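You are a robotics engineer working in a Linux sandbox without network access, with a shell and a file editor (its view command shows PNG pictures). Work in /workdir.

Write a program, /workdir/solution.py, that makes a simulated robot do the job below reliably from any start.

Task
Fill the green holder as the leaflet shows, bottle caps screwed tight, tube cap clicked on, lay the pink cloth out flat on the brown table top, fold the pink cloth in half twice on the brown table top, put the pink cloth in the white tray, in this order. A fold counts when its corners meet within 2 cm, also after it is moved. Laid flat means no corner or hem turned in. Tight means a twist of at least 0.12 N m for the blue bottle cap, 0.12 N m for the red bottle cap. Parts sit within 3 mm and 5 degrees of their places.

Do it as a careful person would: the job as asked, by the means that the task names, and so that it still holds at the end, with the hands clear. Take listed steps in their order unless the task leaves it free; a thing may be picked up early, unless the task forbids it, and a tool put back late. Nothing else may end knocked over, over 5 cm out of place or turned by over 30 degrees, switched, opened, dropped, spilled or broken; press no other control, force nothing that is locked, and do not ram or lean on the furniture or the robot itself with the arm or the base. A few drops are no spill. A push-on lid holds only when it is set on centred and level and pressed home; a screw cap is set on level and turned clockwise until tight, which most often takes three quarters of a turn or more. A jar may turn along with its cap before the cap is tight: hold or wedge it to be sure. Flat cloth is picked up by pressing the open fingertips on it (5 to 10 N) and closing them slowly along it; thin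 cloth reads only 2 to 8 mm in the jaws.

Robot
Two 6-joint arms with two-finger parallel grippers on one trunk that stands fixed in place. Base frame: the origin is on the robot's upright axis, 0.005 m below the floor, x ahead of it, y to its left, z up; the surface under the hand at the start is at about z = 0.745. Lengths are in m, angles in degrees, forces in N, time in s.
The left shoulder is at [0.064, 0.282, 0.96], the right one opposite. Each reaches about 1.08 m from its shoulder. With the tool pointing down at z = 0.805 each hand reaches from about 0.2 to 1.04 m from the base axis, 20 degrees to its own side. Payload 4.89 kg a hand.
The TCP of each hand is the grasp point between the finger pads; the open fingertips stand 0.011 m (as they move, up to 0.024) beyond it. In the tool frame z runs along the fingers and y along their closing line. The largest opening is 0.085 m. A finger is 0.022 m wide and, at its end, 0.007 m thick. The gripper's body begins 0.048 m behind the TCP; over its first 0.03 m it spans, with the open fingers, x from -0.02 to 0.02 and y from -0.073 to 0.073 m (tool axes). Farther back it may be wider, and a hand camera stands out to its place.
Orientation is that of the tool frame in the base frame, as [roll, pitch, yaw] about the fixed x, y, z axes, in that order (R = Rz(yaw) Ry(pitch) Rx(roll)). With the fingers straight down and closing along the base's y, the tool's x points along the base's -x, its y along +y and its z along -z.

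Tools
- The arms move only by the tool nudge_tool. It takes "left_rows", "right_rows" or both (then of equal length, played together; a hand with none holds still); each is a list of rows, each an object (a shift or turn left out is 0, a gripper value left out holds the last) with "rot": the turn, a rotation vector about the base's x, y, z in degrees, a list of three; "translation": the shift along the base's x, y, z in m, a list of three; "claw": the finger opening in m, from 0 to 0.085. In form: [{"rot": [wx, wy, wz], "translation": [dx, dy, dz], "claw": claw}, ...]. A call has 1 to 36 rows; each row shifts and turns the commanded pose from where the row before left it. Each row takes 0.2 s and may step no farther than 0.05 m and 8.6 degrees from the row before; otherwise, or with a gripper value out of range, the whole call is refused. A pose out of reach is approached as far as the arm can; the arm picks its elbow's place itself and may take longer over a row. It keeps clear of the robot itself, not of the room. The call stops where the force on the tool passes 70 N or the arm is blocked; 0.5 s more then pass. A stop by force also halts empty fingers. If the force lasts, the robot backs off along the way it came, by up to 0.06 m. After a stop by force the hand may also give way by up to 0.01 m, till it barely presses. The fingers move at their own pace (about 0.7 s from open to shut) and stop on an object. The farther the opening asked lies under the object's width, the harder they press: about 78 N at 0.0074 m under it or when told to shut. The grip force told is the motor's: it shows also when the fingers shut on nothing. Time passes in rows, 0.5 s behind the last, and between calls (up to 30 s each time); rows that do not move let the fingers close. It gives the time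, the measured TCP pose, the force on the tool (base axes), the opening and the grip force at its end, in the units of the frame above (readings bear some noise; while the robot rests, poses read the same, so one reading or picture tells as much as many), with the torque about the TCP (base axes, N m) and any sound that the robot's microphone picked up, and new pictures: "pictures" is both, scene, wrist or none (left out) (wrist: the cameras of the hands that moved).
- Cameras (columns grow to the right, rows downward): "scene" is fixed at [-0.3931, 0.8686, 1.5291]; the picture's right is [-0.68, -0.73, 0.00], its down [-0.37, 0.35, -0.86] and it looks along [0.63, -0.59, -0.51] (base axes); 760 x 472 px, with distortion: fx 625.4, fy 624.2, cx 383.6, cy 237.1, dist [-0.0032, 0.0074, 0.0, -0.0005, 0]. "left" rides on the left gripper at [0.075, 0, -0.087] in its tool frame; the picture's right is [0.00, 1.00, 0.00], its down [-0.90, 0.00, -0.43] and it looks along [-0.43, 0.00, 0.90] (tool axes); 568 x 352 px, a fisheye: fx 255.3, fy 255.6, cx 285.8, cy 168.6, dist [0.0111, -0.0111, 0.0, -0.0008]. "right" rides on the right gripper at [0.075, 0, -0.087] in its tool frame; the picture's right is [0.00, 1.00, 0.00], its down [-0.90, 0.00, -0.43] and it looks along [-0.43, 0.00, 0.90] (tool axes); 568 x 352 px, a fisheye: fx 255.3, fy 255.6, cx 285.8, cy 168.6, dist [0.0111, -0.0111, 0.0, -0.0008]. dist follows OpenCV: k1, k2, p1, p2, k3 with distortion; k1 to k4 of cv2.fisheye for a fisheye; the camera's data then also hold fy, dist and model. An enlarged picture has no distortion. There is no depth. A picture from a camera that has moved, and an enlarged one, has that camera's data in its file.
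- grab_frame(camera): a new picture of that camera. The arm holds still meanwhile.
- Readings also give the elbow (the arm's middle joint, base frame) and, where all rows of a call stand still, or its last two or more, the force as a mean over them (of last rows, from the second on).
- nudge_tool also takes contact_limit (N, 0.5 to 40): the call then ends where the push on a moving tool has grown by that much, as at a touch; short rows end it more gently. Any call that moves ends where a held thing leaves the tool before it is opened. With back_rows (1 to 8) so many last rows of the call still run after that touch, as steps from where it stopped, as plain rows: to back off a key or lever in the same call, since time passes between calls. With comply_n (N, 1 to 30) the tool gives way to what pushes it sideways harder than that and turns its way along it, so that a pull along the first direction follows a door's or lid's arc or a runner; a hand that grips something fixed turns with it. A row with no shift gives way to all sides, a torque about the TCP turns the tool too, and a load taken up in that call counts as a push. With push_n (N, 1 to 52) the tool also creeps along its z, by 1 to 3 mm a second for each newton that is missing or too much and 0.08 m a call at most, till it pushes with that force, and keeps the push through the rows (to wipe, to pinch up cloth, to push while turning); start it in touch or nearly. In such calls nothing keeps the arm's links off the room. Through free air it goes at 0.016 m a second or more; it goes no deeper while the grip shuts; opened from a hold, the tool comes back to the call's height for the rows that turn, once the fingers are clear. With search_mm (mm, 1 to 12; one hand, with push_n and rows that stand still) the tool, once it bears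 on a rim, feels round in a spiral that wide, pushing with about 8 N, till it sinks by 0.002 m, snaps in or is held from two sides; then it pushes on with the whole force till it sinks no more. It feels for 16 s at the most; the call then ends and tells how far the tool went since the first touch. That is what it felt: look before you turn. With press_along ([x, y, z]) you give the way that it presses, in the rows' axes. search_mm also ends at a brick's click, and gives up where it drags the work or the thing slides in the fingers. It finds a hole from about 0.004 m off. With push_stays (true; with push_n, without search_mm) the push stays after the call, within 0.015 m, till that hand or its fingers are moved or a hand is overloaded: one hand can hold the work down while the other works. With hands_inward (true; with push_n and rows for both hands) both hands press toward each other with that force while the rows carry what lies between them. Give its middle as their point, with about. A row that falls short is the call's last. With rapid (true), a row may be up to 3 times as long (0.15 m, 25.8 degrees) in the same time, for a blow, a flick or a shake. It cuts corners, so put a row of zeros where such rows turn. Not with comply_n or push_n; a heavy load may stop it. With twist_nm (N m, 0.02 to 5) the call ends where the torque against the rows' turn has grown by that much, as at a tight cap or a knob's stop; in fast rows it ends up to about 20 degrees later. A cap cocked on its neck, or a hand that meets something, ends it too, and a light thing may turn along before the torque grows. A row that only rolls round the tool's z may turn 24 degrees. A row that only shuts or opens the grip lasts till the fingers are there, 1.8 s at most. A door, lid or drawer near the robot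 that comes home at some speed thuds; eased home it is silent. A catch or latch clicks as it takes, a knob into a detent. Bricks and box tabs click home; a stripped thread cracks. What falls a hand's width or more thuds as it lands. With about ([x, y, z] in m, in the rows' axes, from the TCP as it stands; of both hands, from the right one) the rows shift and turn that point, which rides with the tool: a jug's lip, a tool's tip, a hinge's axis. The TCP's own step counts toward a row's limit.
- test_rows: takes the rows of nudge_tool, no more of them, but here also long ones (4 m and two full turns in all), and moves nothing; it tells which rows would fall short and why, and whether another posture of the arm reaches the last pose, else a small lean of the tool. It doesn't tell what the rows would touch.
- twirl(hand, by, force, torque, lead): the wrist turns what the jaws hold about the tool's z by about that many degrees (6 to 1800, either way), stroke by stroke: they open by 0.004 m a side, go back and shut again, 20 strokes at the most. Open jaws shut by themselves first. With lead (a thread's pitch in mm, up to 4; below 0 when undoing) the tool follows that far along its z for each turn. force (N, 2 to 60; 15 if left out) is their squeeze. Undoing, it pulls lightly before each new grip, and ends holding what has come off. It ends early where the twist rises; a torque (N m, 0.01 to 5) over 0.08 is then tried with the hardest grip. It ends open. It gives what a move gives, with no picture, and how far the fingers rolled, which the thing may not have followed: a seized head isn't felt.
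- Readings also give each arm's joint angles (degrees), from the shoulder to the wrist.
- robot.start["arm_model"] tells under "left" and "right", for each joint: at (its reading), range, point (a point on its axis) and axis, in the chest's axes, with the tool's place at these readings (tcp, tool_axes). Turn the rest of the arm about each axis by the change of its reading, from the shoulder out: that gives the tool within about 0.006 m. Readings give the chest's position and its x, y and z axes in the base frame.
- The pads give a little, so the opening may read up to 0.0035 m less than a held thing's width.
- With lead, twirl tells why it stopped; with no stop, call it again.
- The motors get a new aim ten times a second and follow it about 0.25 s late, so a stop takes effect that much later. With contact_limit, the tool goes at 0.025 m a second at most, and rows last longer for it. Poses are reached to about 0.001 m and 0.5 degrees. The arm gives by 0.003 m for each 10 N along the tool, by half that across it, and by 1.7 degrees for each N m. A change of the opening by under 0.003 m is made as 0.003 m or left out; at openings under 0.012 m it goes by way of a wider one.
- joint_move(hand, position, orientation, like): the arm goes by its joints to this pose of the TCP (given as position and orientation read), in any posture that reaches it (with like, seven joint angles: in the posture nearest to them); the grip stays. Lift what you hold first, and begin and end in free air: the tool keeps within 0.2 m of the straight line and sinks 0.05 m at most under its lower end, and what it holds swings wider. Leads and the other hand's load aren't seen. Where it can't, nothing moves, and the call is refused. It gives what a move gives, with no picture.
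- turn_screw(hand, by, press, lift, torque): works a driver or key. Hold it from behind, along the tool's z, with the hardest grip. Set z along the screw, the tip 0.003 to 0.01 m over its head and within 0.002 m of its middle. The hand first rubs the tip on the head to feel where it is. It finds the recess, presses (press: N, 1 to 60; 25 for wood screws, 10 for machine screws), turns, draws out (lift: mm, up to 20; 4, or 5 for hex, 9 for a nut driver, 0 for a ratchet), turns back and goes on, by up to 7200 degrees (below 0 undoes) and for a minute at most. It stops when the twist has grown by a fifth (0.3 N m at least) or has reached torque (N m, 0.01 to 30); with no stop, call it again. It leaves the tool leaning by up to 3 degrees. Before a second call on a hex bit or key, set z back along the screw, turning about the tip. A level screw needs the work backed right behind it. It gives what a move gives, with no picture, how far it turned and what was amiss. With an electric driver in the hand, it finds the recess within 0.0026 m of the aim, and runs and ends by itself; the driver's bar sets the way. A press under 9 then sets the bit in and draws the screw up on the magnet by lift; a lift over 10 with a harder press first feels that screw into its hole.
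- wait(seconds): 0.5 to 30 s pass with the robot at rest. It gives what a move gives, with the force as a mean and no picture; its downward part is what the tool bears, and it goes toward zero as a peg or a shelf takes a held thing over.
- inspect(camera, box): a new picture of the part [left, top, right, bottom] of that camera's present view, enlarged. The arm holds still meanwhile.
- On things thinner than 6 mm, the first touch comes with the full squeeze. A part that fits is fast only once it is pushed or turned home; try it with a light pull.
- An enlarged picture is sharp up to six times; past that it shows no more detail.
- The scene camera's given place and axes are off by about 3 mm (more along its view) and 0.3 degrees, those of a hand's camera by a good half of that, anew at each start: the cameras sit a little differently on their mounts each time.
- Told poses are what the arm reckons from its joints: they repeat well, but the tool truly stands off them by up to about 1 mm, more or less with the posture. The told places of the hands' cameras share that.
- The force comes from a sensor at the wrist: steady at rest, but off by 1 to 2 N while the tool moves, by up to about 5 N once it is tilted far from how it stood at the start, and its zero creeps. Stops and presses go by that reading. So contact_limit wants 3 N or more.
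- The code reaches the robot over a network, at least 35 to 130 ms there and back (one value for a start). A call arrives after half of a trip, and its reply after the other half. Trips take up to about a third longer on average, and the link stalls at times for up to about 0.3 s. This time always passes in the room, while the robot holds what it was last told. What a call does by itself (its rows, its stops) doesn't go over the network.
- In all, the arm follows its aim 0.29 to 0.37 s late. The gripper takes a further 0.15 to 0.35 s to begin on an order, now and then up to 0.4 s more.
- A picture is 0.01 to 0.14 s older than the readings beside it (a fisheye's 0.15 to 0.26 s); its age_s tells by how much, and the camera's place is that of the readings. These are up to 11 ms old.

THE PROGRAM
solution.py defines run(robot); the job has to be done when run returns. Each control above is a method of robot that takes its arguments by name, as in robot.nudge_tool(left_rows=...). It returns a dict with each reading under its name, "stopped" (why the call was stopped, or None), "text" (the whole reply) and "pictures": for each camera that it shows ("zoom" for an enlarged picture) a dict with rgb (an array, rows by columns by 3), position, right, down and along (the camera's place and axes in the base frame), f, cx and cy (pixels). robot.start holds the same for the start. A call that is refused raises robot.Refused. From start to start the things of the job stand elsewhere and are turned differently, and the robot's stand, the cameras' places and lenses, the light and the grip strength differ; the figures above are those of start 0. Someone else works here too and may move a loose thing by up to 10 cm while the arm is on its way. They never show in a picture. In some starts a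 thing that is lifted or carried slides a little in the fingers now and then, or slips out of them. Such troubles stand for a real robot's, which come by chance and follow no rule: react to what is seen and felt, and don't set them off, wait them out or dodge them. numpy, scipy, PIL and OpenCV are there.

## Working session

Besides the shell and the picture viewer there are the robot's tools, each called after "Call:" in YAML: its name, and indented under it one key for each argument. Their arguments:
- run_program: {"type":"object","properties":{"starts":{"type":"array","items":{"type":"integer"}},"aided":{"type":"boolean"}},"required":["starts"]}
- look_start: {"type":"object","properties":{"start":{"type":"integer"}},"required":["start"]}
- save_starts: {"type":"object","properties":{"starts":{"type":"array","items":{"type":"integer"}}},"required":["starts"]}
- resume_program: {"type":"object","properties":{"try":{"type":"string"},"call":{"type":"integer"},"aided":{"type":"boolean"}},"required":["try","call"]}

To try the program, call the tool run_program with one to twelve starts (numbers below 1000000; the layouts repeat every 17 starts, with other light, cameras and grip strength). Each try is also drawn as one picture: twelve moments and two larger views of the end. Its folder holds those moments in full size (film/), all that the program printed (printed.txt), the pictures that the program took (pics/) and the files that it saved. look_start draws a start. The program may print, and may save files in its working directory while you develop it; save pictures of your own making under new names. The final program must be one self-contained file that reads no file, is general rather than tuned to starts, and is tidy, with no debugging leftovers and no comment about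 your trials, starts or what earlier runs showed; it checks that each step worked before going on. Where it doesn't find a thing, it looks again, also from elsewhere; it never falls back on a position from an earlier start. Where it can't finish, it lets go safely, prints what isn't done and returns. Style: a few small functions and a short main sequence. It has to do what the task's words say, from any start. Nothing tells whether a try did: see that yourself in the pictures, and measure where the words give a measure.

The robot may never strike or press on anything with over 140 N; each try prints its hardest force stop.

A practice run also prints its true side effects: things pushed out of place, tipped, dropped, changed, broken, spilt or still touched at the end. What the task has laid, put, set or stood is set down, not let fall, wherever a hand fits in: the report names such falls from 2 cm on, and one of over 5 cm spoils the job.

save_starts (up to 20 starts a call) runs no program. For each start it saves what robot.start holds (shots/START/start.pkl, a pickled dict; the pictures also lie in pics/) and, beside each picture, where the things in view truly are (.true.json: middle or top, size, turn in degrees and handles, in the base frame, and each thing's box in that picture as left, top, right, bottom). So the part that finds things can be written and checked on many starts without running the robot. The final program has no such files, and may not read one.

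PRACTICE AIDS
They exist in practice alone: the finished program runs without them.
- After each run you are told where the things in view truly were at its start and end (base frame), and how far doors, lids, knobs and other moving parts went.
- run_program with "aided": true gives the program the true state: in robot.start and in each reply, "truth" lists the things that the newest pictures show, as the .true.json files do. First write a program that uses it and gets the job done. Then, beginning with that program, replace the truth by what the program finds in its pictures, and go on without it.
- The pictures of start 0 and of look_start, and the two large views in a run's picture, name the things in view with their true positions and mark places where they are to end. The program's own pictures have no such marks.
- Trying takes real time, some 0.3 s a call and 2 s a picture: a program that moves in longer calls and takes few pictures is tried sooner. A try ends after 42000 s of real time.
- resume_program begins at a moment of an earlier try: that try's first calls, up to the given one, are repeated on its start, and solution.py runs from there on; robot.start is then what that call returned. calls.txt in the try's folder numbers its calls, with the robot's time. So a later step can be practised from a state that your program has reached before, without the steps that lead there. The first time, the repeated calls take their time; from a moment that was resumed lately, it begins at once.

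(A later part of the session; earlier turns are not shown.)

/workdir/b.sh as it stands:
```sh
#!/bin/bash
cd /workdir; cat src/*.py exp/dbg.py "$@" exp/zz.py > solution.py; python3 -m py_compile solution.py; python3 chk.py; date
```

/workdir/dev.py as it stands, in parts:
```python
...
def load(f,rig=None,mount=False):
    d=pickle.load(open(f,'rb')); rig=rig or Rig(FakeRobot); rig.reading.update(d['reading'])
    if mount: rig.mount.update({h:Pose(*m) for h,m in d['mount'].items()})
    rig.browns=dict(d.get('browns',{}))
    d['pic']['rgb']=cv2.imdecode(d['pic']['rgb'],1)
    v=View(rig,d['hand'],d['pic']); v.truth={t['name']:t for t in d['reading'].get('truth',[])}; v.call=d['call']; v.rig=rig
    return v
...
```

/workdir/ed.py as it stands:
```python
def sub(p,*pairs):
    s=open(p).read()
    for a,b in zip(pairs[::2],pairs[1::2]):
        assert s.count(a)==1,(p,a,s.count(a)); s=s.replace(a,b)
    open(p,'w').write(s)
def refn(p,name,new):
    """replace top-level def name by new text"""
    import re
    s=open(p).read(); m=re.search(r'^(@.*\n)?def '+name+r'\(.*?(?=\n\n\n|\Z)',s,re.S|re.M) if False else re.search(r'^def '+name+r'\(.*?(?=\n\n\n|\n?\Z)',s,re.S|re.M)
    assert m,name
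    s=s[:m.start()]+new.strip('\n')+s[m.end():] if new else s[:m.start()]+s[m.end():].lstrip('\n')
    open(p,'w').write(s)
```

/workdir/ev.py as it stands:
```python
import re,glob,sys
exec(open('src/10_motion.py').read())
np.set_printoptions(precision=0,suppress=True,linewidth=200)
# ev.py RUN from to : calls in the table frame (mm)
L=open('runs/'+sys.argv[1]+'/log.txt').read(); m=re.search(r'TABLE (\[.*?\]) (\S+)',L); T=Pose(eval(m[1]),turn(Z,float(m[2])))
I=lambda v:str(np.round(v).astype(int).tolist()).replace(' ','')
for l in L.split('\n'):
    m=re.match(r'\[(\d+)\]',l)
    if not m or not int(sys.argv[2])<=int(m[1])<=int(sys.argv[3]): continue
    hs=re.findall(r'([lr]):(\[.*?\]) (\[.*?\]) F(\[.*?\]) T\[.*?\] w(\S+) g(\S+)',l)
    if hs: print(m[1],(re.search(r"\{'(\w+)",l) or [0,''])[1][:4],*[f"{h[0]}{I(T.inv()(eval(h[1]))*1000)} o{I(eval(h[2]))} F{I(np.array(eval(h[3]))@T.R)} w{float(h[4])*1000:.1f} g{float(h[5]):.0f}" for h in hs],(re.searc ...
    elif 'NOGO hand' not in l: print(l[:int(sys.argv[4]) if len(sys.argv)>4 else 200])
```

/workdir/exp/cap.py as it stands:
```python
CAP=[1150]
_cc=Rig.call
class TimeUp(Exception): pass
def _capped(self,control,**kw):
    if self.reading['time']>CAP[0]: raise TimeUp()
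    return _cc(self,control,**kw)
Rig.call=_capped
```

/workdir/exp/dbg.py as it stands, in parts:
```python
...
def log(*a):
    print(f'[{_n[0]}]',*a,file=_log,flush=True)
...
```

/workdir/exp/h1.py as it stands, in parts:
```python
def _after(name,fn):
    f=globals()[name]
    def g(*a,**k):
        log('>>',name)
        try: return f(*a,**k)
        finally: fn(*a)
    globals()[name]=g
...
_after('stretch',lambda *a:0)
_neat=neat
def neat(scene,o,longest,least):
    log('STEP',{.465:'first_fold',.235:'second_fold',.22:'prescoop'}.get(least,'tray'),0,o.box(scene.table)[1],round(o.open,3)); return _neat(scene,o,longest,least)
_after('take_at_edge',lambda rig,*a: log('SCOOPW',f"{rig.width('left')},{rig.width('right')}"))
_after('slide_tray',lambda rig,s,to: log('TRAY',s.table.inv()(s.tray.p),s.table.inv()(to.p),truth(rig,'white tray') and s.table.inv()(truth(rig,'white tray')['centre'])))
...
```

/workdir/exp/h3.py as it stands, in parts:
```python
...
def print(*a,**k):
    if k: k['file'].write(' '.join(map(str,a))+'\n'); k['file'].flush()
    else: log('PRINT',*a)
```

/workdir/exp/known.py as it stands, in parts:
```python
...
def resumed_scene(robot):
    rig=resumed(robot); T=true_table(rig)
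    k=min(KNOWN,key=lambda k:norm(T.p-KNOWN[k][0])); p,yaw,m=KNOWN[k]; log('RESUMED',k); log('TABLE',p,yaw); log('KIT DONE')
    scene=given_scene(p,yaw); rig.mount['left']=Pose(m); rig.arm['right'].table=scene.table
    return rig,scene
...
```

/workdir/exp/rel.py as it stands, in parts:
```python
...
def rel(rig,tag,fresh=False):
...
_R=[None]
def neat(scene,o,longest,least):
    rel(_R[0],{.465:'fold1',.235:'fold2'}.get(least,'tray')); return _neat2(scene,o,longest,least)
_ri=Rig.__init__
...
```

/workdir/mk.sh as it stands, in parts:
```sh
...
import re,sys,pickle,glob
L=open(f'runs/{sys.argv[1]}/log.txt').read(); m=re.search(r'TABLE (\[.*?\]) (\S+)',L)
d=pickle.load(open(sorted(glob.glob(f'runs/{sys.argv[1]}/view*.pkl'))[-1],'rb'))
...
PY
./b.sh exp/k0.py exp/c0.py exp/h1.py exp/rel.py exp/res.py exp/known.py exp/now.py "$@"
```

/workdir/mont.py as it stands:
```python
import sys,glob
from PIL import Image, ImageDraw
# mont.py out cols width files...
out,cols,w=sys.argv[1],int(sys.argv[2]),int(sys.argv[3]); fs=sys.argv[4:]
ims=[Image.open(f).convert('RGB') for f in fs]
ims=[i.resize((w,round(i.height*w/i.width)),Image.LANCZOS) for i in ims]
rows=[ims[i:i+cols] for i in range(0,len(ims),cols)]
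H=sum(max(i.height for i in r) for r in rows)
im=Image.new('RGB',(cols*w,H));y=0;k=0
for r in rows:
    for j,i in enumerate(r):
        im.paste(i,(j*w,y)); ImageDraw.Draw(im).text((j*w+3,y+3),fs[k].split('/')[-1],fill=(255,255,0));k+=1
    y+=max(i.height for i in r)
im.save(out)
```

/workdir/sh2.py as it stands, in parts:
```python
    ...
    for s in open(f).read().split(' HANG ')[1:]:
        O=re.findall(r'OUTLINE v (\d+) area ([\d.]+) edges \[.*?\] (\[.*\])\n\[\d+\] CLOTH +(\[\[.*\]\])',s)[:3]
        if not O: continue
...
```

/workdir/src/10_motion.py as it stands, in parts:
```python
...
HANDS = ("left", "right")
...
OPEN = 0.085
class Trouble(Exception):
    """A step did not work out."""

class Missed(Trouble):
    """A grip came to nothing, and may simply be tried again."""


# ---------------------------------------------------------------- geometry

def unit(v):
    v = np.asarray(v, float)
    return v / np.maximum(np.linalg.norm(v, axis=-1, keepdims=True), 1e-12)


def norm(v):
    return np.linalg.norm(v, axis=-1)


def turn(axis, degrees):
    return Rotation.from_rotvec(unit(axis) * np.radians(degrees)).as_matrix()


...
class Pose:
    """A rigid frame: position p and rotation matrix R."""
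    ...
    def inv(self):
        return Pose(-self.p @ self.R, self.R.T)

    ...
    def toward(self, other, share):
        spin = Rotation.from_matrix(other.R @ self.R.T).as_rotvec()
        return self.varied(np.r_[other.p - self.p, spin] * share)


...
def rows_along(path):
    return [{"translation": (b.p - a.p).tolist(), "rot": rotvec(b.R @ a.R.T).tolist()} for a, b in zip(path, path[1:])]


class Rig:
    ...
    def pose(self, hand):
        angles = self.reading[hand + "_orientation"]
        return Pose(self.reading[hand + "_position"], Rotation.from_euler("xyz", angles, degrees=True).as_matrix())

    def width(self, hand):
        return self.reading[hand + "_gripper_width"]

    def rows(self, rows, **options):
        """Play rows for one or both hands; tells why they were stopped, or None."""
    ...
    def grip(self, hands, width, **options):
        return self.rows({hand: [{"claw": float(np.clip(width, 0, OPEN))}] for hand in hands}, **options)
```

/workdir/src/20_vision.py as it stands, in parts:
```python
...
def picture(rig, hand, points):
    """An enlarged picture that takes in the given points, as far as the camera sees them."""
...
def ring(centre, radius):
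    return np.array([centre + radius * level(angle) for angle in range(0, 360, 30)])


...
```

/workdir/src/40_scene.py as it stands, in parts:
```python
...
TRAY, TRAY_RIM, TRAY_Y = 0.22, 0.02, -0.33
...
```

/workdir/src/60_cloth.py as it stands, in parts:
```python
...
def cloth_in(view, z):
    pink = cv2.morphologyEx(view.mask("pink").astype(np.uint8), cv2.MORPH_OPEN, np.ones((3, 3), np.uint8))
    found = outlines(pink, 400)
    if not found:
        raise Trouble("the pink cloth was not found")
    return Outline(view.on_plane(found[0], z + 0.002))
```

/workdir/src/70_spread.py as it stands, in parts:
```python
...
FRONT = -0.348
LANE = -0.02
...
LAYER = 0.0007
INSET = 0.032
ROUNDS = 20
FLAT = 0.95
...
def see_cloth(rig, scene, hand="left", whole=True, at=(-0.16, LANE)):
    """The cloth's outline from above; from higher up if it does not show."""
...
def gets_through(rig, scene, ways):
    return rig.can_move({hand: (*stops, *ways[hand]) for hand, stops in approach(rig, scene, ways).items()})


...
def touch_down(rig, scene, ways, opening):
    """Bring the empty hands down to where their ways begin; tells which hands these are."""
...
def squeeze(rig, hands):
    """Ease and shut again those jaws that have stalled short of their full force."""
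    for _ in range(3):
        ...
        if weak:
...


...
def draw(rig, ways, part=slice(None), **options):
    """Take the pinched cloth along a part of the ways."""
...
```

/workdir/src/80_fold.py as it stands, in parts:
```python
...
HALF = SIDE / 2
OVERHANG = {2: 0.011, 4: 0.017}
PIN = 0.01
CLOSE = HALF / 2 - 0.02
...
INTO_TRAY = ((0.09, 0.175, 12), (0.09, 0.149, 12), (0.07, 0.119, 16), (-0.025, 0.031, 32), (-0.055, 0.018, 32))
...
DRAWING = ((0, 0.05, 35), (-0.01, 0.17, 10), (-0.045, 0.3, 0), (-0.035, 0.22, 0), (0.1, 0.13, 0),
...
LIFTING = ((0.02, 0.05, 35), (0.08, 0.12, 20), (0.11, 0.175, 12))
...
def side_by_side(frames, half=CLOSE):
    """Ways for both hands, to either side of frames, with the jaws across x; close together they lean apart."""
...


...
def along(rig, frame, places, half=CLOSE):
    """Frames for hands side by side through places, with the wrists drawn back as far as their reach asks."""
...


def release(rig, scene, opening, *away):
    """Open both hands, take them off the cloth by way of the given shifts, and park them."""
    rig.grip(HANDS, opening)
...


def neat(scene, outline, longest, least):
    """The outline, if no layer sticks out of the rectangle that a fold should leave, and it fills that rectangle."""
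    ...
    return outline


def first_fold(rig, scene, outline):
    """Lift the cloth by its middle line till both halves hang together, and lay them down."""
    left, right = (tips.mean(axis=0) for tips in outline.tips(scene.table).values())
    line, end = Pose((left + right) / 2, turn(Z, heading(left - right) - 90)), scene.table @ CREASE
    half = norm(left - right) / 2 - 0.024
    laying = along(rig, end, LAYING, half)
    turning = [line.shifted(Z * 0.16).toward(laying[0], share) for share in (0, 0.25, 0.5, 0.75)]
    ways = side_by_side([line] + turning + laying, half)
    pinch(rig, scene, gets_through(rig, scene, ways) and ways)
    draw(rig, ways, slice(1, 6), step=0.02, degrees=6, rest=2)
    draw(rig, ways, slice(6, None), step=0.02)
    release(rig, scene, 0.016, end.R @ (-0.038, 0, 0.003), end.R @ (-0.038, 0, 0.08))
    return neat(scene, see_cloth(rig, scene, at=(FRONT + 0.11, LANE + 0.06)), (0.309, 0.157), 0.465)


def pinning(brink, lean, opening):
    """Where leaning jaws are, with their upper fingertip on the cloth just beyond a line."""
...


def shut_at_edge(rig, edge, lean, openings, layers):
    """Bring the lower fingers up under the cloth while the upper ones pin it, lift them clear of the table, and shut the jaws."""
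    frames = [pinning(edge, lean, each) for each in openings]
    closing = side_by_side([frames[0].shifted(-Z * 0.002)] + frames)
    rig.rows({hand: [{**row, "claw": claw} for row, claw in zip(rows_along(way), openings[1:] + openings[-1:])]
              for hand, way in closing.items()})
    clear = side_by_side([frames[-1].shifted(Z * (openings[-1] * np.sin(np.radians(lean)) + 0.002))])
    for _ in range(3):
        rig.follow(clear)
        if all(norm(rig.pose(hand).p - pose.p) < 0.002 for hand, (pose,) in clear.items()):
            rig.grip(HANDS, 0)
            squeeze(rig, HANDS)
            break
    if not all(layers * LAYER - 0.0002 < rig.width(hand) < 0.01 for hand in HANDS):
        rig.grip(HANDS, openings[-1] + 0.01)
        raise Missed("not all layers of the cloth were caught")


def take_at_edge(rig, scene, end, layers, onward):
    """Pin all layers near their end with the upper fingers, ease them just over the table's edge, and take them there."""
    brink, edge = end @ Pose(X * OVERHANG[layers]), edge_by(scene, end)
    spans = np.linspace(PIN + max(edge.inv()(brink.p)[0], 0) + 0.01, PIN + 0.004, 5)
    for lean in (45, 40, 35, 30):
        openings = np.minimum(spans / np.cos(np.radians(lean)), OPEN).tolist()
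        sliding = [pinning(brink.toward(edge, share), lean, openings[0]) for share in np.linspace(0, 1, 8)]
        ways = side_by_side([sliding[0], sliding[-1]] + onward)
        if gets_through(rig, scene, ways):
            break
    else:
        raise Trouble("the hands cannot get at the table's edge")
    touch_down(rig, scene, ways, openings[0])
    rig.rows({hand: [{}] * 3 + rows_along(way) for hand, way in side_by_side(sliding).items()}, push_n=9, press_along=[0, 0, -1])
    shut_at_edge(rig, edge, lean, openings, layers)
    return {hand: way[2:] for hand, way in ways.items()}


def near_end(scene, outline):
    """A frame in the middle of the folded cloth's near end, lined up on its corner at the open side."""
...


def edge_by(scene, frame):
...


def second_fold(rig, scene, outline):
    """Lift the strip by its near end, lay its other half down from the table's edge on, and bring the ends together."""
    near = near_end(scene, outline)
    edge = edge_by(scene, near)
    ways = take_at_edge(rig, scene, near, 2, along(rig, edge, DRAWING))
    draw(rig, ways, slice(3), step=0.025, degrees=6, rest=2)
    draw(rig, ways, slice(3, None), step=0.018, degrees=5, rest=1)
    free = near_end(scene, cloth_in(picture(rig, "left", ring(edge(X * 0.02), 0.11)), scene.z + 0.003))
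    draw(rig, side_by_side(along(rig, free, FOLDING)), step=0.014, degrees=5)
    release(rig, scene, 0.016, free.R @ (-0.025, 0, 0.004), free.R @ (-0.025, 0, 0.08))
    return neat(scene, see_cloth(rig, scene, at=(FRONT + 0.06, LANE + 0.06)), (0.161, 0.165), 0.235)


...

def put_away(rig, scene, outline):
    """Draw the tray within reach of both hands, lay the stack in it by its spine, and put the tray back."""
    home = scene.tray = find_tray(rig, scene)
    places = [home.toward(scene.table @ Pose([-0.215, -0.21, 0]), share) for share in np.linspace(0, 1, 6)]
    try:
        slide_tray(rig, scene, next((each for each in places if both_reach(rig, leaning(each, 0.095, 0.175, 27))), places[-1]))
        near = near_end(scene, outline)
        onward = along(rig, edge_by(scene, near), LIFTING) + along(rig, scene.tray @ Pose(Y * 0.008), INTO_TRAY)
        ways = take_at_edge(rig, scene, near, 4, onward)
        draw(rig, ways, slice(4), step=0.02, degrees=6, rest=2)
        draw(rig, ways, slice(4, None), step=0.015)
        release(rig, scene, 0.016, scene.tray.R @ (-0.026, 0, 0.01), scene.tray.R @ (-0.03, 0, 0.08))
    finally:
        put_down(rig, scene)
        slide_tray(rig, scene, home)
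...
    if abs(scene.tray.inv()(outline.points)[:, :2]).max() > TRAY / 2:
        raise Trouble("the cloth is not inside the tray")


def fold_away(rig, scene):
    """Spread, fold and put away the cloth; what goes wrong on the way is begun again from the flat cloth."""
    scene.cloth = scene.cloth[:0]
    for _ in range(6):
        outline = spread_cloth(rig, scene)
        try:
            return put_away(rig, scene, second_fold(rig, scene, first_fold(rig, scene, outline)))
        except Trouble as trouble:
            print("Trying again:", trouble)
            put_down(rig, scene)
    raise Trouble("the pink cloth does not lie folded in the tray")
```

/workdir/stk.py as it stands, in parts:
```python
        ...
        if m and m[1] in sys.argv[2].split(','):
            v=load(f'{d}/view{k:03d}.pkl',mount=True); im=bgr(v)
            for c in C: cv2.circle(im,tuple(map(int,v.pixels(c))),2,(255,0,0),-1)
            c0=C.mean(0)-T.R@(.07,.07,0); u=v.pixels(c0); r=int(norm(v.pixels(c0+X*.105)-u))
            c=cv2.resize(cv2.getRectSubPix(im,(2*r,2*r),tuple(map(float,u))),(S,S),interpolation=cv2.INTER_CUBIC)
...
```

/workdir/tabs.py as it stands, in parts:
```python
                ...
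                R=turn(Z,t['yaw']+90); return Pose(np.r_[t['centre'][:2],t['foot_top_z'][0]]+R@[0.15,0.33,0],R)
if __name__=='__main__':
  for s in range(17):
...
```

View /workdir/m.png

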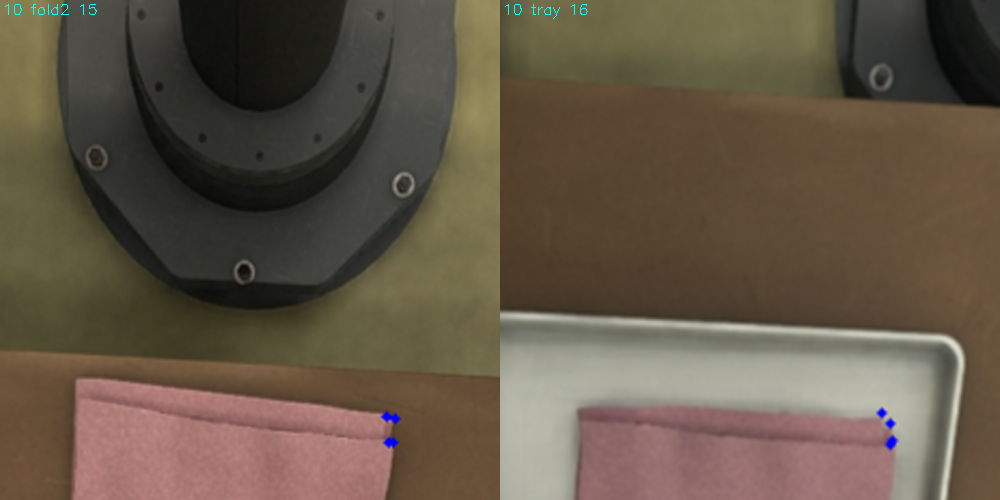

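```bash
cd /workdir && sed -i 's/c0=C.mean(0)-T.R@(.07,.07,0)/c0=C.mean(0)-T.R@(-.075,.075,0)/' stk.py; for r in 087 088; do python3 ev.py ${r}_start10 37 55 200 | grep -vE "NOGO|OUTLINE" | grep -E "^(46|48|50|51)|CLOTH"; done; grep -h "OUTLINE" runs/08[78]_start10/log.txt | cut -c1-30 | grep -E "^\[(37|49|55)"; python3 mont.py m.png 3 500 runs/087_start10/c00[456].jpg runs/088_start10/c00[456].jpg
```

```text
[37] CLOTH  [[-0.35, 0.093, 0.002], [-0.346, 0.098, 0.008], [-0.053, 0.099, 0.008], [-0.053, 0.098, 0.007]] 0.5 0.755
[37] CLOTH  [[-0.35, 0.093, 0.002], [-0.346, 0.098, 0.008], [-0.053, 0.099, 0.008], [-0.053, 0.098, 0.007]] 0.5 0.755
46  l[-360,82,26] o[140,7,81] F[3,0,2] w2.3 g55 r[-361,-35,26] o[-140,7,-87] F[2,-1,1] w2.3 g54 
48  l[-223,82,109] o[168,9,85] F[1,0,0] w2.3 g55 r[-223,-36,109] o[-168,9,-91] F[1,0,1] w2.3 g55 
[49] CLOTH  [[-0.221, 0.093, 0.101], [-0.22, 0.097, 0.101], [-0.328, 0.092, 0.002], [-0.326, 0.091, 0.003]] 0.31 0.837
50  l[-325,75,40] o[140,7,81] F[1,0,1] w2.3 g55 r[-325,-41,39] o[-140,7,-87] F[2,-1,2] w2.3 g55 
51  l[-326,75,40] o[140,7,81] F[1,0,0] w16.4 g0 r[-326,-41,39] o[-140,7,-87] F[3,-1,2] w16.4 g0 
[55] CLOTH  [[-0.334, 0.086, 0.006], [-0.33, 0.089, 0.01], [-0.328, 0.092, 0.002], [-0.328, 0.091, 0.003]] 0.27 0.752
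[37] CLOTH  [[-0.35, 0.096, 0.002], [-0.347, 0.098, 0.009], [-0.054, 0.099, 0.008], [-0.052, 0.097, 0.008]] 0.51 0.753
[37] CLOTH  [[-0.35, 0.096, 0.002], [-0.347, 0.098, 0.009], [-0.054, 0.099, 0.008], [-0.052, 0.097, 0.008]] 0.51 0.753
46  l[-361,81,31] o[140,7,81] F[1,1,0] w2.3 g54 r[-361,-37,31] o[-140,7,-87] F[2,-1,1] w2.3 g55 
48  l[-228,82,109] o[168,9,85] F[1,1,0] w2.3 g55 r[-229,-37,109] o[-168,9,-91] F[1,0,1] w2.3 g55 
[49] CLOTH  [[-0.226, 0.095, 0.099], [-0.225, 0.095, 0.1], [-0.328, 0.111, 0.003], [-0.328, 0.107, 0.004]] 0.32 0.836
50  l[-320,93,40] o[140,7,76] F[2,0,0] w2.3 g54 r[-329,-23,39] o[-140,7,-92] F[3,0,1] w2.3 g55 
51  l[-320,93,39] o[140,7,76] F[2,0,0] w16.4 g0 r[-329,-23,39] o[-139,6,-92] F[3,-1,1] w16.4 g0 
[55] CLOTH  [[-0.317, 0.109, 0.008], [-0.317, 0.11, 0.012], [-0.328, 0.111, 0.003], [-0.329, 0.107, 0.004]] 0.27 0.756
[37] OUTLINE v 3 area 0.491 ed
[49] OUTLINE v 4 area 0.16 edg
[55] OUTLINE v 5 area 0.257 ed
[37] OUTLINE v 3 area 0.489 ed
[49] OUTLINE v 4 area 0.175 ed
[55] OUTLINE v 5 area 0.256 ed
```

View /workdir/m.png

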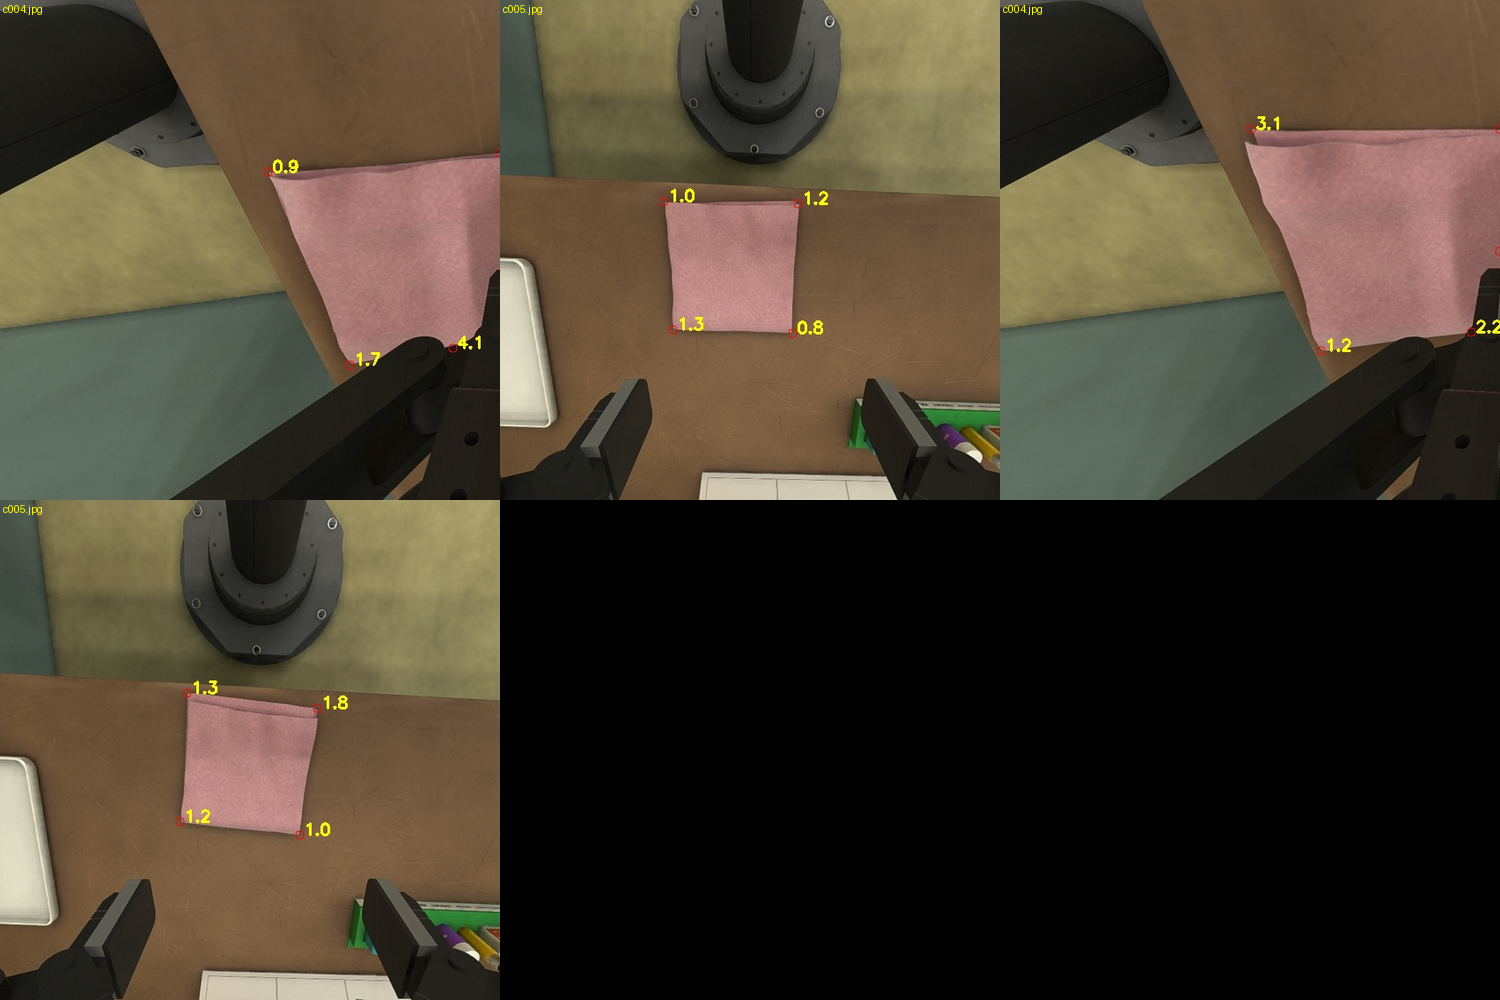

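```bash
cd /workdir
cat dev.py; cat > t_step.py <<'E'
from dev import *
import re
def setback(view, corner, inward, along):
    depth, run, slope = np.meshgrid(np.arange(0, 0.04, 0.0005), np.arange(0, 0.03, 0.001), np.linspace(-0.2, 0.2, 9), indexing="ij")
    pixels = view.pixels(corner + (depth + slope * run)[..., None] * inward + (run + 0.012)[..., None] * along)
    light = ndimage.map_coordinates(view.light, [pixels[..., 1], pixels[..., 0]], order=1)
    rise = np.median(light[4:] - light[:-4], axis=1).max(axis=1)
    return rise
if __name__=='__main__':
  ims=[]
  for d in sorted(glob.glob('runs/'+sys.argv[1])):
    L=open(d+'/log.txt').read(); m=re.search(r'TABLE (\[.*?\]) (\S+)',L)
    T=Pose(eval(m[1]),turn(Z,float(m[2]))) if m else Pose([0.77226, -0.08081, 0.73586],turn(Z,-2.86))
    sx=-1 if int(d[5:8])>=87 else 1
    for l in L.split('\n'):
        m=re.search(r'OUTLINE v (\d+)',l); k=int(m[1]) if m else locals().get('k')
        m=re.search(r'REL (fold2|tray) (.*) max (\d+)',l)
        if m:
            v=load(f'{d}/view{k:03d}.pkl',mount=True); o=cloth_in(v,T.p[2]+(0.008 if m[1]=='tray' else 0.004))
            loc=T.inv()(o.points); a,b=(o.points[np.argmax(loc@(sx,s,0))] for s in (1,-1))
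            u=unit(b-a); w=np.cross(Z,u)*-sx
            out=[]
            for c,i,al in ((a,w,u),(a,u,w),(b,w,-u),(b,-u,w)):
                r=setback(v,c,i,al); pk=[(j/2+1,int(r[j]*100)) for j in range(2,len(r)) if r[j]>0.035 and r[j]==r[max(0,j-4):j+5].max()]; out.append(pk)
            print(d[5:],m[1],m[2].replace(' ',''),m[3],'W',round(norm(a-b)*1000),str(out).replace(' ',''))
E
python3 t_step.py '08[3578]*'; python3 t_step.py '07[6-9]*'
```

```text
import glob,pickle,sys
for _f in sorted(glob.glob('/workdir/src/*.py')): exec(compile(open(_f).read(),_f,'exec'))
np.set_printoptions(precision=4,suppress=True,linewidth=200)
_start=pickle.load(open('/workdir/shots/0/start.pkl','rb'))
class FakeRobot: start=_start
def load(f,rig=None,mount=False):
    d=pickle.load(open(f,'rb')); rig=rig or Rig(FakeRobot); rig.reading.update(d['reading'])
    if mount: rig.mount.update({h:Pose(*m) for h,m in d['mount'].items()})
    rig.browns=dict(d.get('browns',{}))
    d['pic']['rgb']=cv2.imdecode(d['pic']['rgb'],1)
    v=View(rig,d['hand'],d['pic']); v.truth={t['name']:t for t in d['reading'].get('truth',[])}; v.call=d['call']; v.rig=rig
    return v
def bgr(v): return np.ascontiguousarray(v.rgb[...,::-1]).astype(np.uint8)
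PAL=np.array([[60,90,120],[255,255,255],[200,160,255],[0,255,255],[0,128,255],[0,0,255],[200,0,150],[255,0,0],[160,160,0],[0,200,0],[0,0,0]],np.uint8)
def montage(ims,cols,out,w=None):
    if w: ims=[cv2.resize(i,(w,w*i.shape[0]//i.shape[1]),interpolation=cv2.INTER_AREA) for i in ims]
    ims=ims+[np.zeros_like(ims[0])]*(-len(ims)%cols)
    cv2.imwrite(out,np.vstack([np.hstack(ims[i:i+cols]) for i in range(0,len(ims),cols)]))
083_start19 fold2 [[4,-1,-3],[-2,1,0],[1,1,1],[-3,-1,3]] 9 W 145 [[(6.5,35)],[],[(5.0,33)],[]]
083_start19 tray [[2,21,0],[-9,-30,0],[21,-21,0],[-13,30,0]] 62 W 134 [[(12.0,6)],[],[],[]]
083_start19 fold2 [[9,-2,-3],[-6,4,-2],[3,-3,-1],[-7,2,7]] 19 W 143 [[(13.0,36)],[],[(2.0,29)],[]]
083_start21 fold2 [[-3,4,-6],[4,2,-5],[-4,-2,5],[3,-4,6]] 15 W 150 [[(9.0,23)],[(2.0,35)],[],[]]
083_start22 fold2 [[4,-1,-9],[2,2,-3],[-1,1,4],[-6,-2,8]] 20 W 143 [[(8.0,30)],[],[(9.0,35)],[]]
083_start23 fold2 [[2,3,-3],[3,-2,-2],[1,2,1],[-6,-3,4]] 12 W 144 [[(2.0,28),(10.5,11)],[],[(12.0,16)],[]]
083_start23 tray [[7,0,-2],[-5,-1,-3],[8,-1,1],[-9,2,4]] 17 W 139 [[(12.5,13)],[],[],[]]
083_start24 fold2 [[1,3,-5],[6,1,-3],[1,-3,3],[-9,-1,5]] 17 W 142 [[(7.5,45),(18.5,23)],[],[(2.0,14),(13.5,34)],[]]
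083_start24 tray [[-4,-17,-8],[-17,21,-4],[18,-7,9],[4,3,4]] 46 W 135 [[(9.5,25)],[],[],[(2.5,6)]]
083_start28 fold2 [[8,4,-4],[2,7,-1],[-5,-2,2],[-5,-8,2]] 19 W 139 [[(15.5,39)],[(5.5,12)],[(16.0,24)],[]]
083_start29 fold2 [[3,1,-6],[0,3,-5],[2,0,-1],[-5,-4,11]] 19 W 148 [[],[],[(2.0,29)],[(15.5,3)]]
083_start29 tray [[0,4,-5],[5,0,-4],[4,-1,-1],[-8,-3,10]] 19 W 146 [[(9.5,7)],[],[],[(15.0,4),(19.0,3)]]
085_start24 fold2 [[1,3,-5],[6,1,-3],[1,-3,3],[-9,-1,5]] 17 W 142 [[(7.0,45),(19.0,22)],[],[(2.5,14),(14.0,34)],[]]
085_start24 tray [[4,7,-8],[3,9,-10],[8,-13,12],[-14,-4,6]] 31 W 160 [[(17.5,23)],[(7.0,12)],[],[(2.0,7)]]
087_start10 fold2 [[2,2,-3],[2,1,-2],[-4,-3,1],[0,0,5]] 9 W 150 [[],[],[],[]]
088_start10 fold2 [[-5,1,-4],[-6,-3,-3],[6,0,1],[6,1,5]] 15 W 146 [[(10.5,14)],[],[(8.0,16)],[]]
088_start10 tray [[-3,1,-4],[-8,-3,-4],[6,1,2],[5,1,6]] 16 W 142 [[(7.5,11)],[],[(4.0,13)],[]]
076_start10 fold2 [[3,1,-2],[1,1,-1],[-1,0,0],[-2,-1,2]] 7 W 145 [[(7.0,47)],[],[(4.5,33)],[]]
076_start10 tray [[-4,-3,-2],[5,-2,0],[4,-1,1],[-6,6,1]] 14 W 145 [[],[],[],[]]
078_start110 fold2 [[8,4,-8],[3,0,-3],[-3,1,5],[-8,-5,6]] 22 W 140 [[(2.0,42),(15.0,40)],[],[(13.5,46)],[]]
078_start110 tray [[6,1,-3],[9,-4,-1],[-5,4,1],[-10,0,4]] 20 W 138 [[(9.0,26)],[],[],[]]
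```

```bash
cd /workdir && sed -n 135,256p src/40_scene.py; cat src/80_fold.py | sed -n 1,20p
```

```text
# The holder's frame lies in the middle of its top, with the labelled front toward -x.
HOLDER = [(-26, 31, 126, 0), (0, 31, 126, 0)]
POCKETS = {"cleaner bottle": (98, 12.7, 19.7, 0), "anti-static bottle": (52, 11.7, 15.7, 0),
           "brush": (18, 8.7, 8.7, 8.7), "tube": (-12, 11.7, 11.7, 11.7),
           "blower": (-54, 19.7, 19.7, 19.7), "block": (-101, 20.7, 14.7, 0)}
POCKET_DEPTH = 0.022
TABLE_FROM_HOLDER = Pose([0.059, -0.315, -0.026])
LEAFLET_FROM = 0.02
TRAY, TRAY_RIM, TRAY_Y = 0.22, 0.02, -0.33
ANY_PLACE = (0.01, 0.01, 0, 0, 0, 10)


def holder_rims():
    loops = [solid(HOLDER[1:])[::-1]] + [solid([(0, *size)], Y * y / 1000) for y, *size in POCKETS.values()]
    return np.concatenate([around(loop, loop, 0.002) for loop in loops])


def fit_holder(view, pose, freedom, hidden=0, reach=0.005):
    green = view.mask("green")
    top = green & (view.light > np.percentile(view.light[green], 75) - 0.4) if green.any() else green
    rims = holder_rims()
    rims = rims[view.holds(view.pixels(pose(rims[:, 0])))]
    return fit(view, top, lambda _: rims, pose, freedom, view.hidden | hidden, reach)


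def find_holder(view, height):
    """The holder's pose, from the green patch that its rims fit best; None if there is none."""
    found = []
    for patch in outlines(view.mask("green"), 800)[:3]:
        middle, sides, angle = cv2.minAreaRect(np.float32(view.on_plane(patch, height)[:, :2]))
        for yaw in np.array([0, 180]) + angle + 90 * (sides[0] > sides[1]):
            guess = Pose(at_height(middle, height), turn(Z, yaw))
            found.append(fit_holder(view, guess, (0.01, 0.01, 0.015, 0, 0, 3), reach=0.012))
    pose, share = max(found, key=lambda each: each[1], default=(None, 0))
    return pose if share > 0.55 else None


class Scene:
    """What is known of the table: its frame, the holder, the things and the cloth."""

    def __init__(self, holder):
        self.holder, self.table = holder, holder @ TABLE_FROM_HOLDER
        self.z, self.tray = self.table.p[2], self.table @ Pose([-0.15, TRAY_Y, 0])
        self.things, self.cloth = make_things(), np.empty((0, 3))

    def known(self, but=None):
        return [thing for thing in self.things.values() if thing.pose and thing is not but]

    def covered(self, view, things):
        return shadow(view, Pose(), [thing.pose(solid(body)) for thing in things for body in thing.bodies])

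    def top(self, view, beyond=0.0):
        """The pixels that show the table in front of the leaflet, and so much of the bench beyond its left end."""
        return shadow(view, self.table, [np.array([(x, y, 0) for x in (-0.338, LEAFLET_FROM) for y in (-0.21, 0.588 + beyond)])])

    def bare(self, view):
        """The same without the holder and what it holds."""
        taken = shadow(view, self.holder, [solid(HOLDER)]) | self.covered(view, [t for t in self.known() if t.home])
        return self.top(view) & ~taken

    def patches(self, view, mask, thinnest=3):
        """The hulls of those patches of a mask that are large enough for a thing."""
        mask = cv2.morphologyEx(mask, cv2.MORPH_OPEN, np.ones((thinnest, thinnest), np.uint8))
        return [cv2.convexHull(np.float32(patch)) for patch in outlines(mask, (0.012 * view.f / (view.camera.p[2] - self.z)) ** 2)]

    def strays(self, view, thing):
        """Patches of a thing's colours that no other thing accounts for, as far as it may have rolled."""
        alike = self.covered(view, [other for other in self.known(but=thing) if set(other.colours) & set(thing.colours)])
        free = self.top(view, 0.2 * thing.round) & ~cv2.dilate(alike | view.hidden, np.ones((7, 7), np.uint8))
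        return self.patches(view, thing.mask(view) & free, 7)

    def guesses(self, view, thing):
        """Resting poses that might explain a patch of the thing's colours."""
        for hull in self.patches(view, thing.mask(view) & self.bare(view)):
            spot = view.on_plane(middle_of(hull), self.z)[0]
            for rests in thing.rests():
                laid = sorted((thing.laid_over(view, hull, rest.shifted(spot)) for rest in rests), key=lambda g: -g[1])
                yield from (pose for pose, overlap in laid[:3] if overlap > 0.5)

    def update(self, view):
        """Give each loose thing the place that a view, or else an earlier one, bears out best."""
        loose, sightings = [thing for thing in self.things.values() if not thing.home], []
        for thing in loose:
            guesses, thing.trust = list(self.guesses(view, thing)), thing.trust * 0.8
            if thing.pose and view.holds(view.pixels(thing.pose(thing.corners)), 8).all():
                guesses, thing.trust = guesses + [thing.pose], 0.0
                if thing.shows(view, thing.pose, view.mask("brown")) > 0.5:
                    thing.pose = None
            sightings += [(*thing.sighting(view, guess), thing) for guess in guesses]
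        for pose, trust, thing in sorted(sightings, key=lambda sighting: -sighting[1]):
            middle = pose(Z * thing.height / 2)
            rivals = [thing] + [other for other in loose if other.pose and norm((other.middle - middle)[:2]) < 0.019]
            if trust > max(0.6, *(rival.trust for rival in rivals)):
                for rival in rivals:
                    rival.pose, rival.trust = None, 0.0
                thing.pose, thing.trust = pose, trust
        self.note_cloth(view)

    def note_cloth(self, view):
        pink = cv2.erode(np.uint8(view.mask("pink")) & self.bare(view), np.ones((7, 7), np.uint8))
        points = view.on_plane(np.argwhere(pink[::5, ::5])[:, ::-1] * 5, self.z + 0.01)
        self.cloth = np.r_[self.cloth[~view.holds(view.pixels(self.cloth))], points]

    def clearance(self, points, but=None):
        """How near points come to the leaflet, the tray's rim, the holder and the things; the cloth may be brushed."""
        low = points[points[:, 2] < self.z + 0.15]
        x, y, z = self.table.inv()(points).T
        gaps = [np.maximum.reduce([LEAFLET_FROM + 0.4 * z - x, -0.12 - y, z - 0.28]).min()]
        x, y, z = abs(self.tray.inv()(points)).T
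        gaps.append(np.maximum(abs(np.maximum(x, y) - TRAY / 2) - 0.004, z - TRAY_RIM).min())
        for pose, bodies in [(self.holder, [HOLDER])] + [(each.pose, each.bodies) for each in self.known(but)]:
            near = pose.inv()(low[norm(low - pose.p) < 0.16])
            gaps += [distance_to(body, near).min() for body in bodies if len(near)]
        lowest = low[low[:, 2] < self.z + 0.025]
        if len(lowest) and len(self.cloth):
            gaps.append(0.002 + KDTree(self.cloth[:, :2]).query(lowest[:, :2])[0].min() / 2)
        return min(gaps)


def middle_of(polygon):
    moments = cv2.moments(polygon)
    return np.array([moments["m10"], moments["m01"]]) / max(moments["m00"], 1e-9)


# ---------------------------------------------------------------- folding the cloth and putting it away

HALF = SIDE / 2
OVERHANG = {2: 0.011, 4: 0.017}
PIN = 0.01
CLOSE = HALF / 2 - 0.02
# Where the first crease is laid: facing the tray, with its near end at the table's edge.
CREASE = Pose([FRONT + HALF - 0.003, -0.035, 0], turn(Z, 90))
# Ways of the fingertips, as (x, z, lean of the wrists toward -x): from the crease, the strip's free end, the tray's middle.
LAYING = ((0.17, 0.15, 12), (0.14, 0.12, 16), (0.03, 0.025, 32), (0, 0.012, 32))
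FOLDING = ((0.052, 0.042, 35), (0.024, 0.021, 40))
INTO_TRAY = ((0.09, 0.175, 12), (0.09, 0.149, 12), (0.07, 0.119, 16), (-0.025, 0.031, 32), (-0.055, 0.018, 32))
# The same from the table's edge.
DRAWING = ((0, 0.05, 35), (-0.01, 0.17, 10), (-0.045, 0.3, 0), (-0.035, 0.22, 0), (0.1, 0.13, 0),
           (0.239, 0.115, 0), (0.18, 0.115, 5), (0.125, 0.085, 12))
LIFTING = ((0.02, 0.05, 35), (0.08, 0.12, 20), (0.11, 0.175, 12))
```

```bash
cd /workdir && python3 - <<'E'
from ed import *
p='src/80_fold.py'
sub('src/10_motion.py','''class Missed(Trouble):
    """A grip came to nothing, and may simply be tried again."""


''','')
sub(p,'''    if not all(layers * LAYER - 0.0002 < rig.width(hand) < 0.01 for hand in HANDS):
        rig.grip(HANDS, openings[-1] + 0.01)
        raise Missed("not all layers of the cloth were caught")
''','','def shut_at_edge(rig, edge, lean, openings, layers)','def shut_at_edge(rig, edge, lean, openings)',
'''            squeeze(rig, HANDS)
            break
''','''            return squeeze(rig, HANDS)
''','CLOSE = HALF / 2 - 0.02\n','CLOSE = HALF / 2 - 0.02\nFOLDED = (FRONT + 0.09, 0.03)\n')
refn(p,'take_at_edge','''
def ease_over(rig, scene, brink, onward):
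    """Pin all layers with the upper fingers, slide a line of the cloth up to the table's edge, and grip what hangs over."""
    edge = edge_by(scene, brink)
    spans = np.linspace(PIN + max(edge.inv()(brink.p)[0], 0) + 0.01, PIN + 0.004, 5)
    for lean in (45, 40, 35, 30, 25):
        openings = np.minimum(spans / np.cos(np.radians(lean)), OPEN).tolist()
        sliding = [pinning(brink.toward(edge, share), lean, openings[0]) for share in np.linspace(0, 1, 8)]
        ways = side_by_side([sliding[0], sliding[-1]] + onward)
        if openings[0] < OPEN and gets_through(rig, scene, ways):
            touch_down(rig, scene, ways, openings[0])
            rig.rows({hand: [{}] * 3 + rows_along(way) for hand, way in side_by_side(sliding).items()}, push_n=9, press_along=[0, 0, -1])
            return shut_at_edge(rig, edge, lean, openings)
    raise Trouble("the hands cannot bring the cloth to the table's edge")


def take_at_edge(rig, scene, layers, places, beyond=()):
    """Take all layers of the folded cloth by its near end; gives the ways through places from the edge, and beyond."""
    for more in (0, 0.002, 0.004):
        brink = near_end(scene, see_cloth(rig, scene, at=FOLDED)) @ Pose(X * (OVERHANG[layers] + more))
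        onward = along(rig, edge_by(scene, brink), places) + list(beyond)
        ease_over(rig, scene, brink, onward)
        if all(layers * LAYER < rig.width(hand) < 0.01 for hand in HANDS):
            return side_by_side(onward)
        release(rig, scene, 0.02, brink.R @ (-0.025, 0, 0.002), brink.R @ (-0.025, 0, 0.08))
    raise Trouble("not all layers of the cloth were caught")
''')
refn(p,'second_fold','''
def setback(view, corner, inward, sideways):
    """How far inside a corner the innermost layer's edge runs; such an edge shows as a sharp step in brightness."""
    depth, run, slope = np.meshgrid(np.arange(0, 0.04, 0.0005), np.arange(0, 0.03, 0.001), np.linspace(-0.2, 0.2, 9), indexing="ij")
    pixels = view.pixels(corner + (depth + slope * run)[..., None] * inward + (run + 0.012)[..., None] * sideways)
    light = ndimage.map_coordinates(view.light, [pixels[..., 1], pixels[..., 0]], order=1)
    steps = abs(np.median(light[4:] - light[:-4], axis=1)).max(axis=1)
    return 0.0005 * max(np.flatnonzero(steps > 0.06), default=0)


def check_stack(rig, scene, hand, at, limit):
    """Make sure that the cloth lies folded in four, with the corners at its near end no farther apart than a limit."""
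    outline = neat(scene, see_cloth(rig, scene, hand, at=at), (0.165, 0.17), 0.225)
    near = near_end(scene, outline)
    view, local = picture(rig, hand, ring(near.p, 0.1)), near.inv()(outline.points)
    aside = max(0, np.ptp(local[local[:, 0] < 0.03, 1]) - HALF)
    behind = max(setback(view, near([0, side * HALF / 2, 0.006]), near.R[:, 0], -side * near.R[:, 1]) for side in (1, -1))
    if np.hypot(aside, behind) > limit:
        raise Trouble("the corners of the folded cloth do not meet")
    return outline


def second_fold(rig, scene):
    """Lift the strip by its near end, lay its other half down from the table's edge on, and bring the ends together."""
    ways = take_at_edge(rig, scene, 2, DRAWING)
    draw(rig, ways, slice(3), step=0.025, degrees=6, rest=2)
    draw(rig, ways, slice(3, None), step=0.018, degrees=5, rest=1)
    view = picture(rig, "left", ring(edge_by(scene, rig.pose("left"))([0.02, -CLOSE, 0]), 0.12))
    free = near_end(scene, cloth_in(view, scene.z + 0.003))
    draw(rig, side_by_side(along(rig, free, FOLDING)), step=0.014, degrees=5)
    release(rig, scene, 0.016, free.R @ (-0.025, 0, 0.004), free.R @ (-0.025, 0, 0.08))
''')
sub(p,'''        near = near_end(scene, outline)
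        onward = along(rig, edge_by(scene, near), LIFTING) + along(rig, scene.tray @ Pose(Y * 0.008), INTO_TRAY)
        ways = take_at_edge(rig, scene, near, 4, onward)
''','''        ways = take_at_edge(rig, scene, 4, LIFTING, along(rig, scene.tray @ Pose(Y * 0.008), INTO_TRAY))
''','def put_away(rig, scene, outline)','def put_away(rig, scene)','by its spine','by its open end',
'''    outline = neat(scene, see_cloth(rig, scene, "right", at=(-0.18, TRAY_Y)), (0.165, 0.17), 0.225)
''','''    outline = check_stack(rig, scene, "right", (-0.18, TRAY_Y), 0.018)
''','    return neat(scene, see_cloth(rig, scene, at=(FRONT + 0.11, LANE + 0.06)), (0.309','    neat(scene, see_cloth(rig, scene, at=FOLDED), (0.309',
'''            return put_away(rig, scene, second_fold(rig, scene, first_fold(rig, scene, outline)))
''','''            first_fold(rig, scene, outline)
            second_fold(rig, scene)
            check_stack(rig, scene, "left", FOLDED, 0.018)
            return put_away(rig, scene)
''')
sub('src/80_fold.py','((0.052, 0.042, 35), (0.024, 0.021, 40))','((0.048, 0.042, 35), (0.019, 0.021, 40))')
sub('src/70_spread.py','ROUNDS = 20','ROUNDS = 30')
sub('exp/rel.py','''    rel(_R[0],{.465:'fold1',.235:'fold2'}.get(least,'tray')); return''','''    rel(_R[0],stage(scene,o,least)); return''')
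sub('exp/h1.py',"{.465:'first_fold',.235:'second_fold',.22:'prescoop'}.get(least,'tray')","{'fold1':'first_fold','fold2':'second_fold','tray':'tray'}[stage(scene,o,least)]",
"_neat=neat\n","def stage(scene,o,least): return 'fold1' if least>.4 else 'fold2' if scene.table.inv()(o.centre)[1]>-.15 else 'tray'\n_neat=neat\n",
"_after('take_at_edge'","_after('ease_over'")
open('exp/rel.py','a').write('''_sb=setback
def setback(*a):
    r=_sb(*a); log('SETBACK',round(r*1000,1)); return r
''')
sub('exp/cap.py','1150','1500')
E
cat cs.py; ./b.sh exp/k0.py exp/c0.py exp/h1.py exp/rel.py exp/cap.py
```

```text
import re,glob,sys,numpy as np
# cs.py RUNGLOB : cloth summary
for f in sorted(glob.glob('runs/'+sys.argv[1]+'/log.txt')):
    out=[];last=None
    for l in open(f):
        n=l.split(']')[0][1:]
        m=re.search(r'CLOTH .*?(\[\[.*\]\]) ([\d.]+)',l)
        if m: last=np.array(eval(m[1]))
        if 'TABLE' in l: out.append(l.split('TABLE')[1].strip()[:7])
        if 'KIT DONE' in l: out.append(f'KIT@{n}')
        m=re.search(r'OUTLINE v (\d+) area ([\d.]+) edges (\[.*?\])',l)
        if m: out.append(f'{float(m[2]):.2f}e{len(eval(m[3]))}')
        if '>> lay_by' in l: out.append('EDGE')
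        if '>> shake' in l: out.append('SHAKE')
        if '>> stretch' in l: out.append('STR')
        if 'PRINT' in l and any('KIT' in o for o in out): out.append('!'+l.strip()[-14:])
        if 'SCOOPW' in l: out.append('w'+l.split()[2])
        if 'CRASH' in l: out.append('CRASH')
        if ' FLAT' in l:
            d=np.linalg.norm; out.append(f'FLAT@{n}(skew {1000*(d(last[0]-last[2])-d(last[1]-last[3])):.0f})')
        if ' REL ' in l and 'slid' not in l: out.append(f'\n     @{n} '+l.split('REL')[1].strip().replace(', ',','))
        if 'REL slid' in l: out.append('slid'+re.search(r'max (\d+)',l)[1])
        if ' LEAN' in l: out.append('L'+l.split()[2])
        if ' STEP' in l: out.append('box'+re.sub(r'\s+',' ',l.split(' 0 ',1)[1].strip()))
    print(f[5:-8],*out)
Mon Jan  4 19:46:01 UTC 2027
```

```bash
cd /workdir && python3 - <<'E'
from ed import *
sub('src/80_fold.py','OVERHANG = {2: 0.011, 4: 0.017}\n','# By the number of layers: how far they are slid over the table\'s edge, and the least that the jaws read on them.\nOVERHANG = {2: 0.011, 4: 0.017}\nTHICKNESS = {2: 0.00175, 4: 0.0027}\n','layers * LAYER < rig','THICKNESS[layers] < rig')
sub('cs.py',"        if ' LEAN' in l:","        if 'SETBACK' in l: out.append('sb'+l.split()[2])\n        if ' LEAN' in l:")
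E
./b.sh exp/k0.py exp/c0.py exp/h1.py exp/rel.py exp/cap.py
```

```text
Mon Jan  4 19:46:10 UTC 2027
```

```bash
cd /workdir && cat > exp/i3.py <<'E'
def run(robot):
    rig,scene=resumed_scene(robot); CAP[0]=rig.reading['time']+330
    fold_away(rig,scene)
E
./b.sh exp/k0.py exp/c0.py exp/h1.py exp/rel.py exp/cap.py exp/res.py exp/known.py exp/i3.py
```

```text
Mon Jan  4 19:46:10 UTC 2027
```

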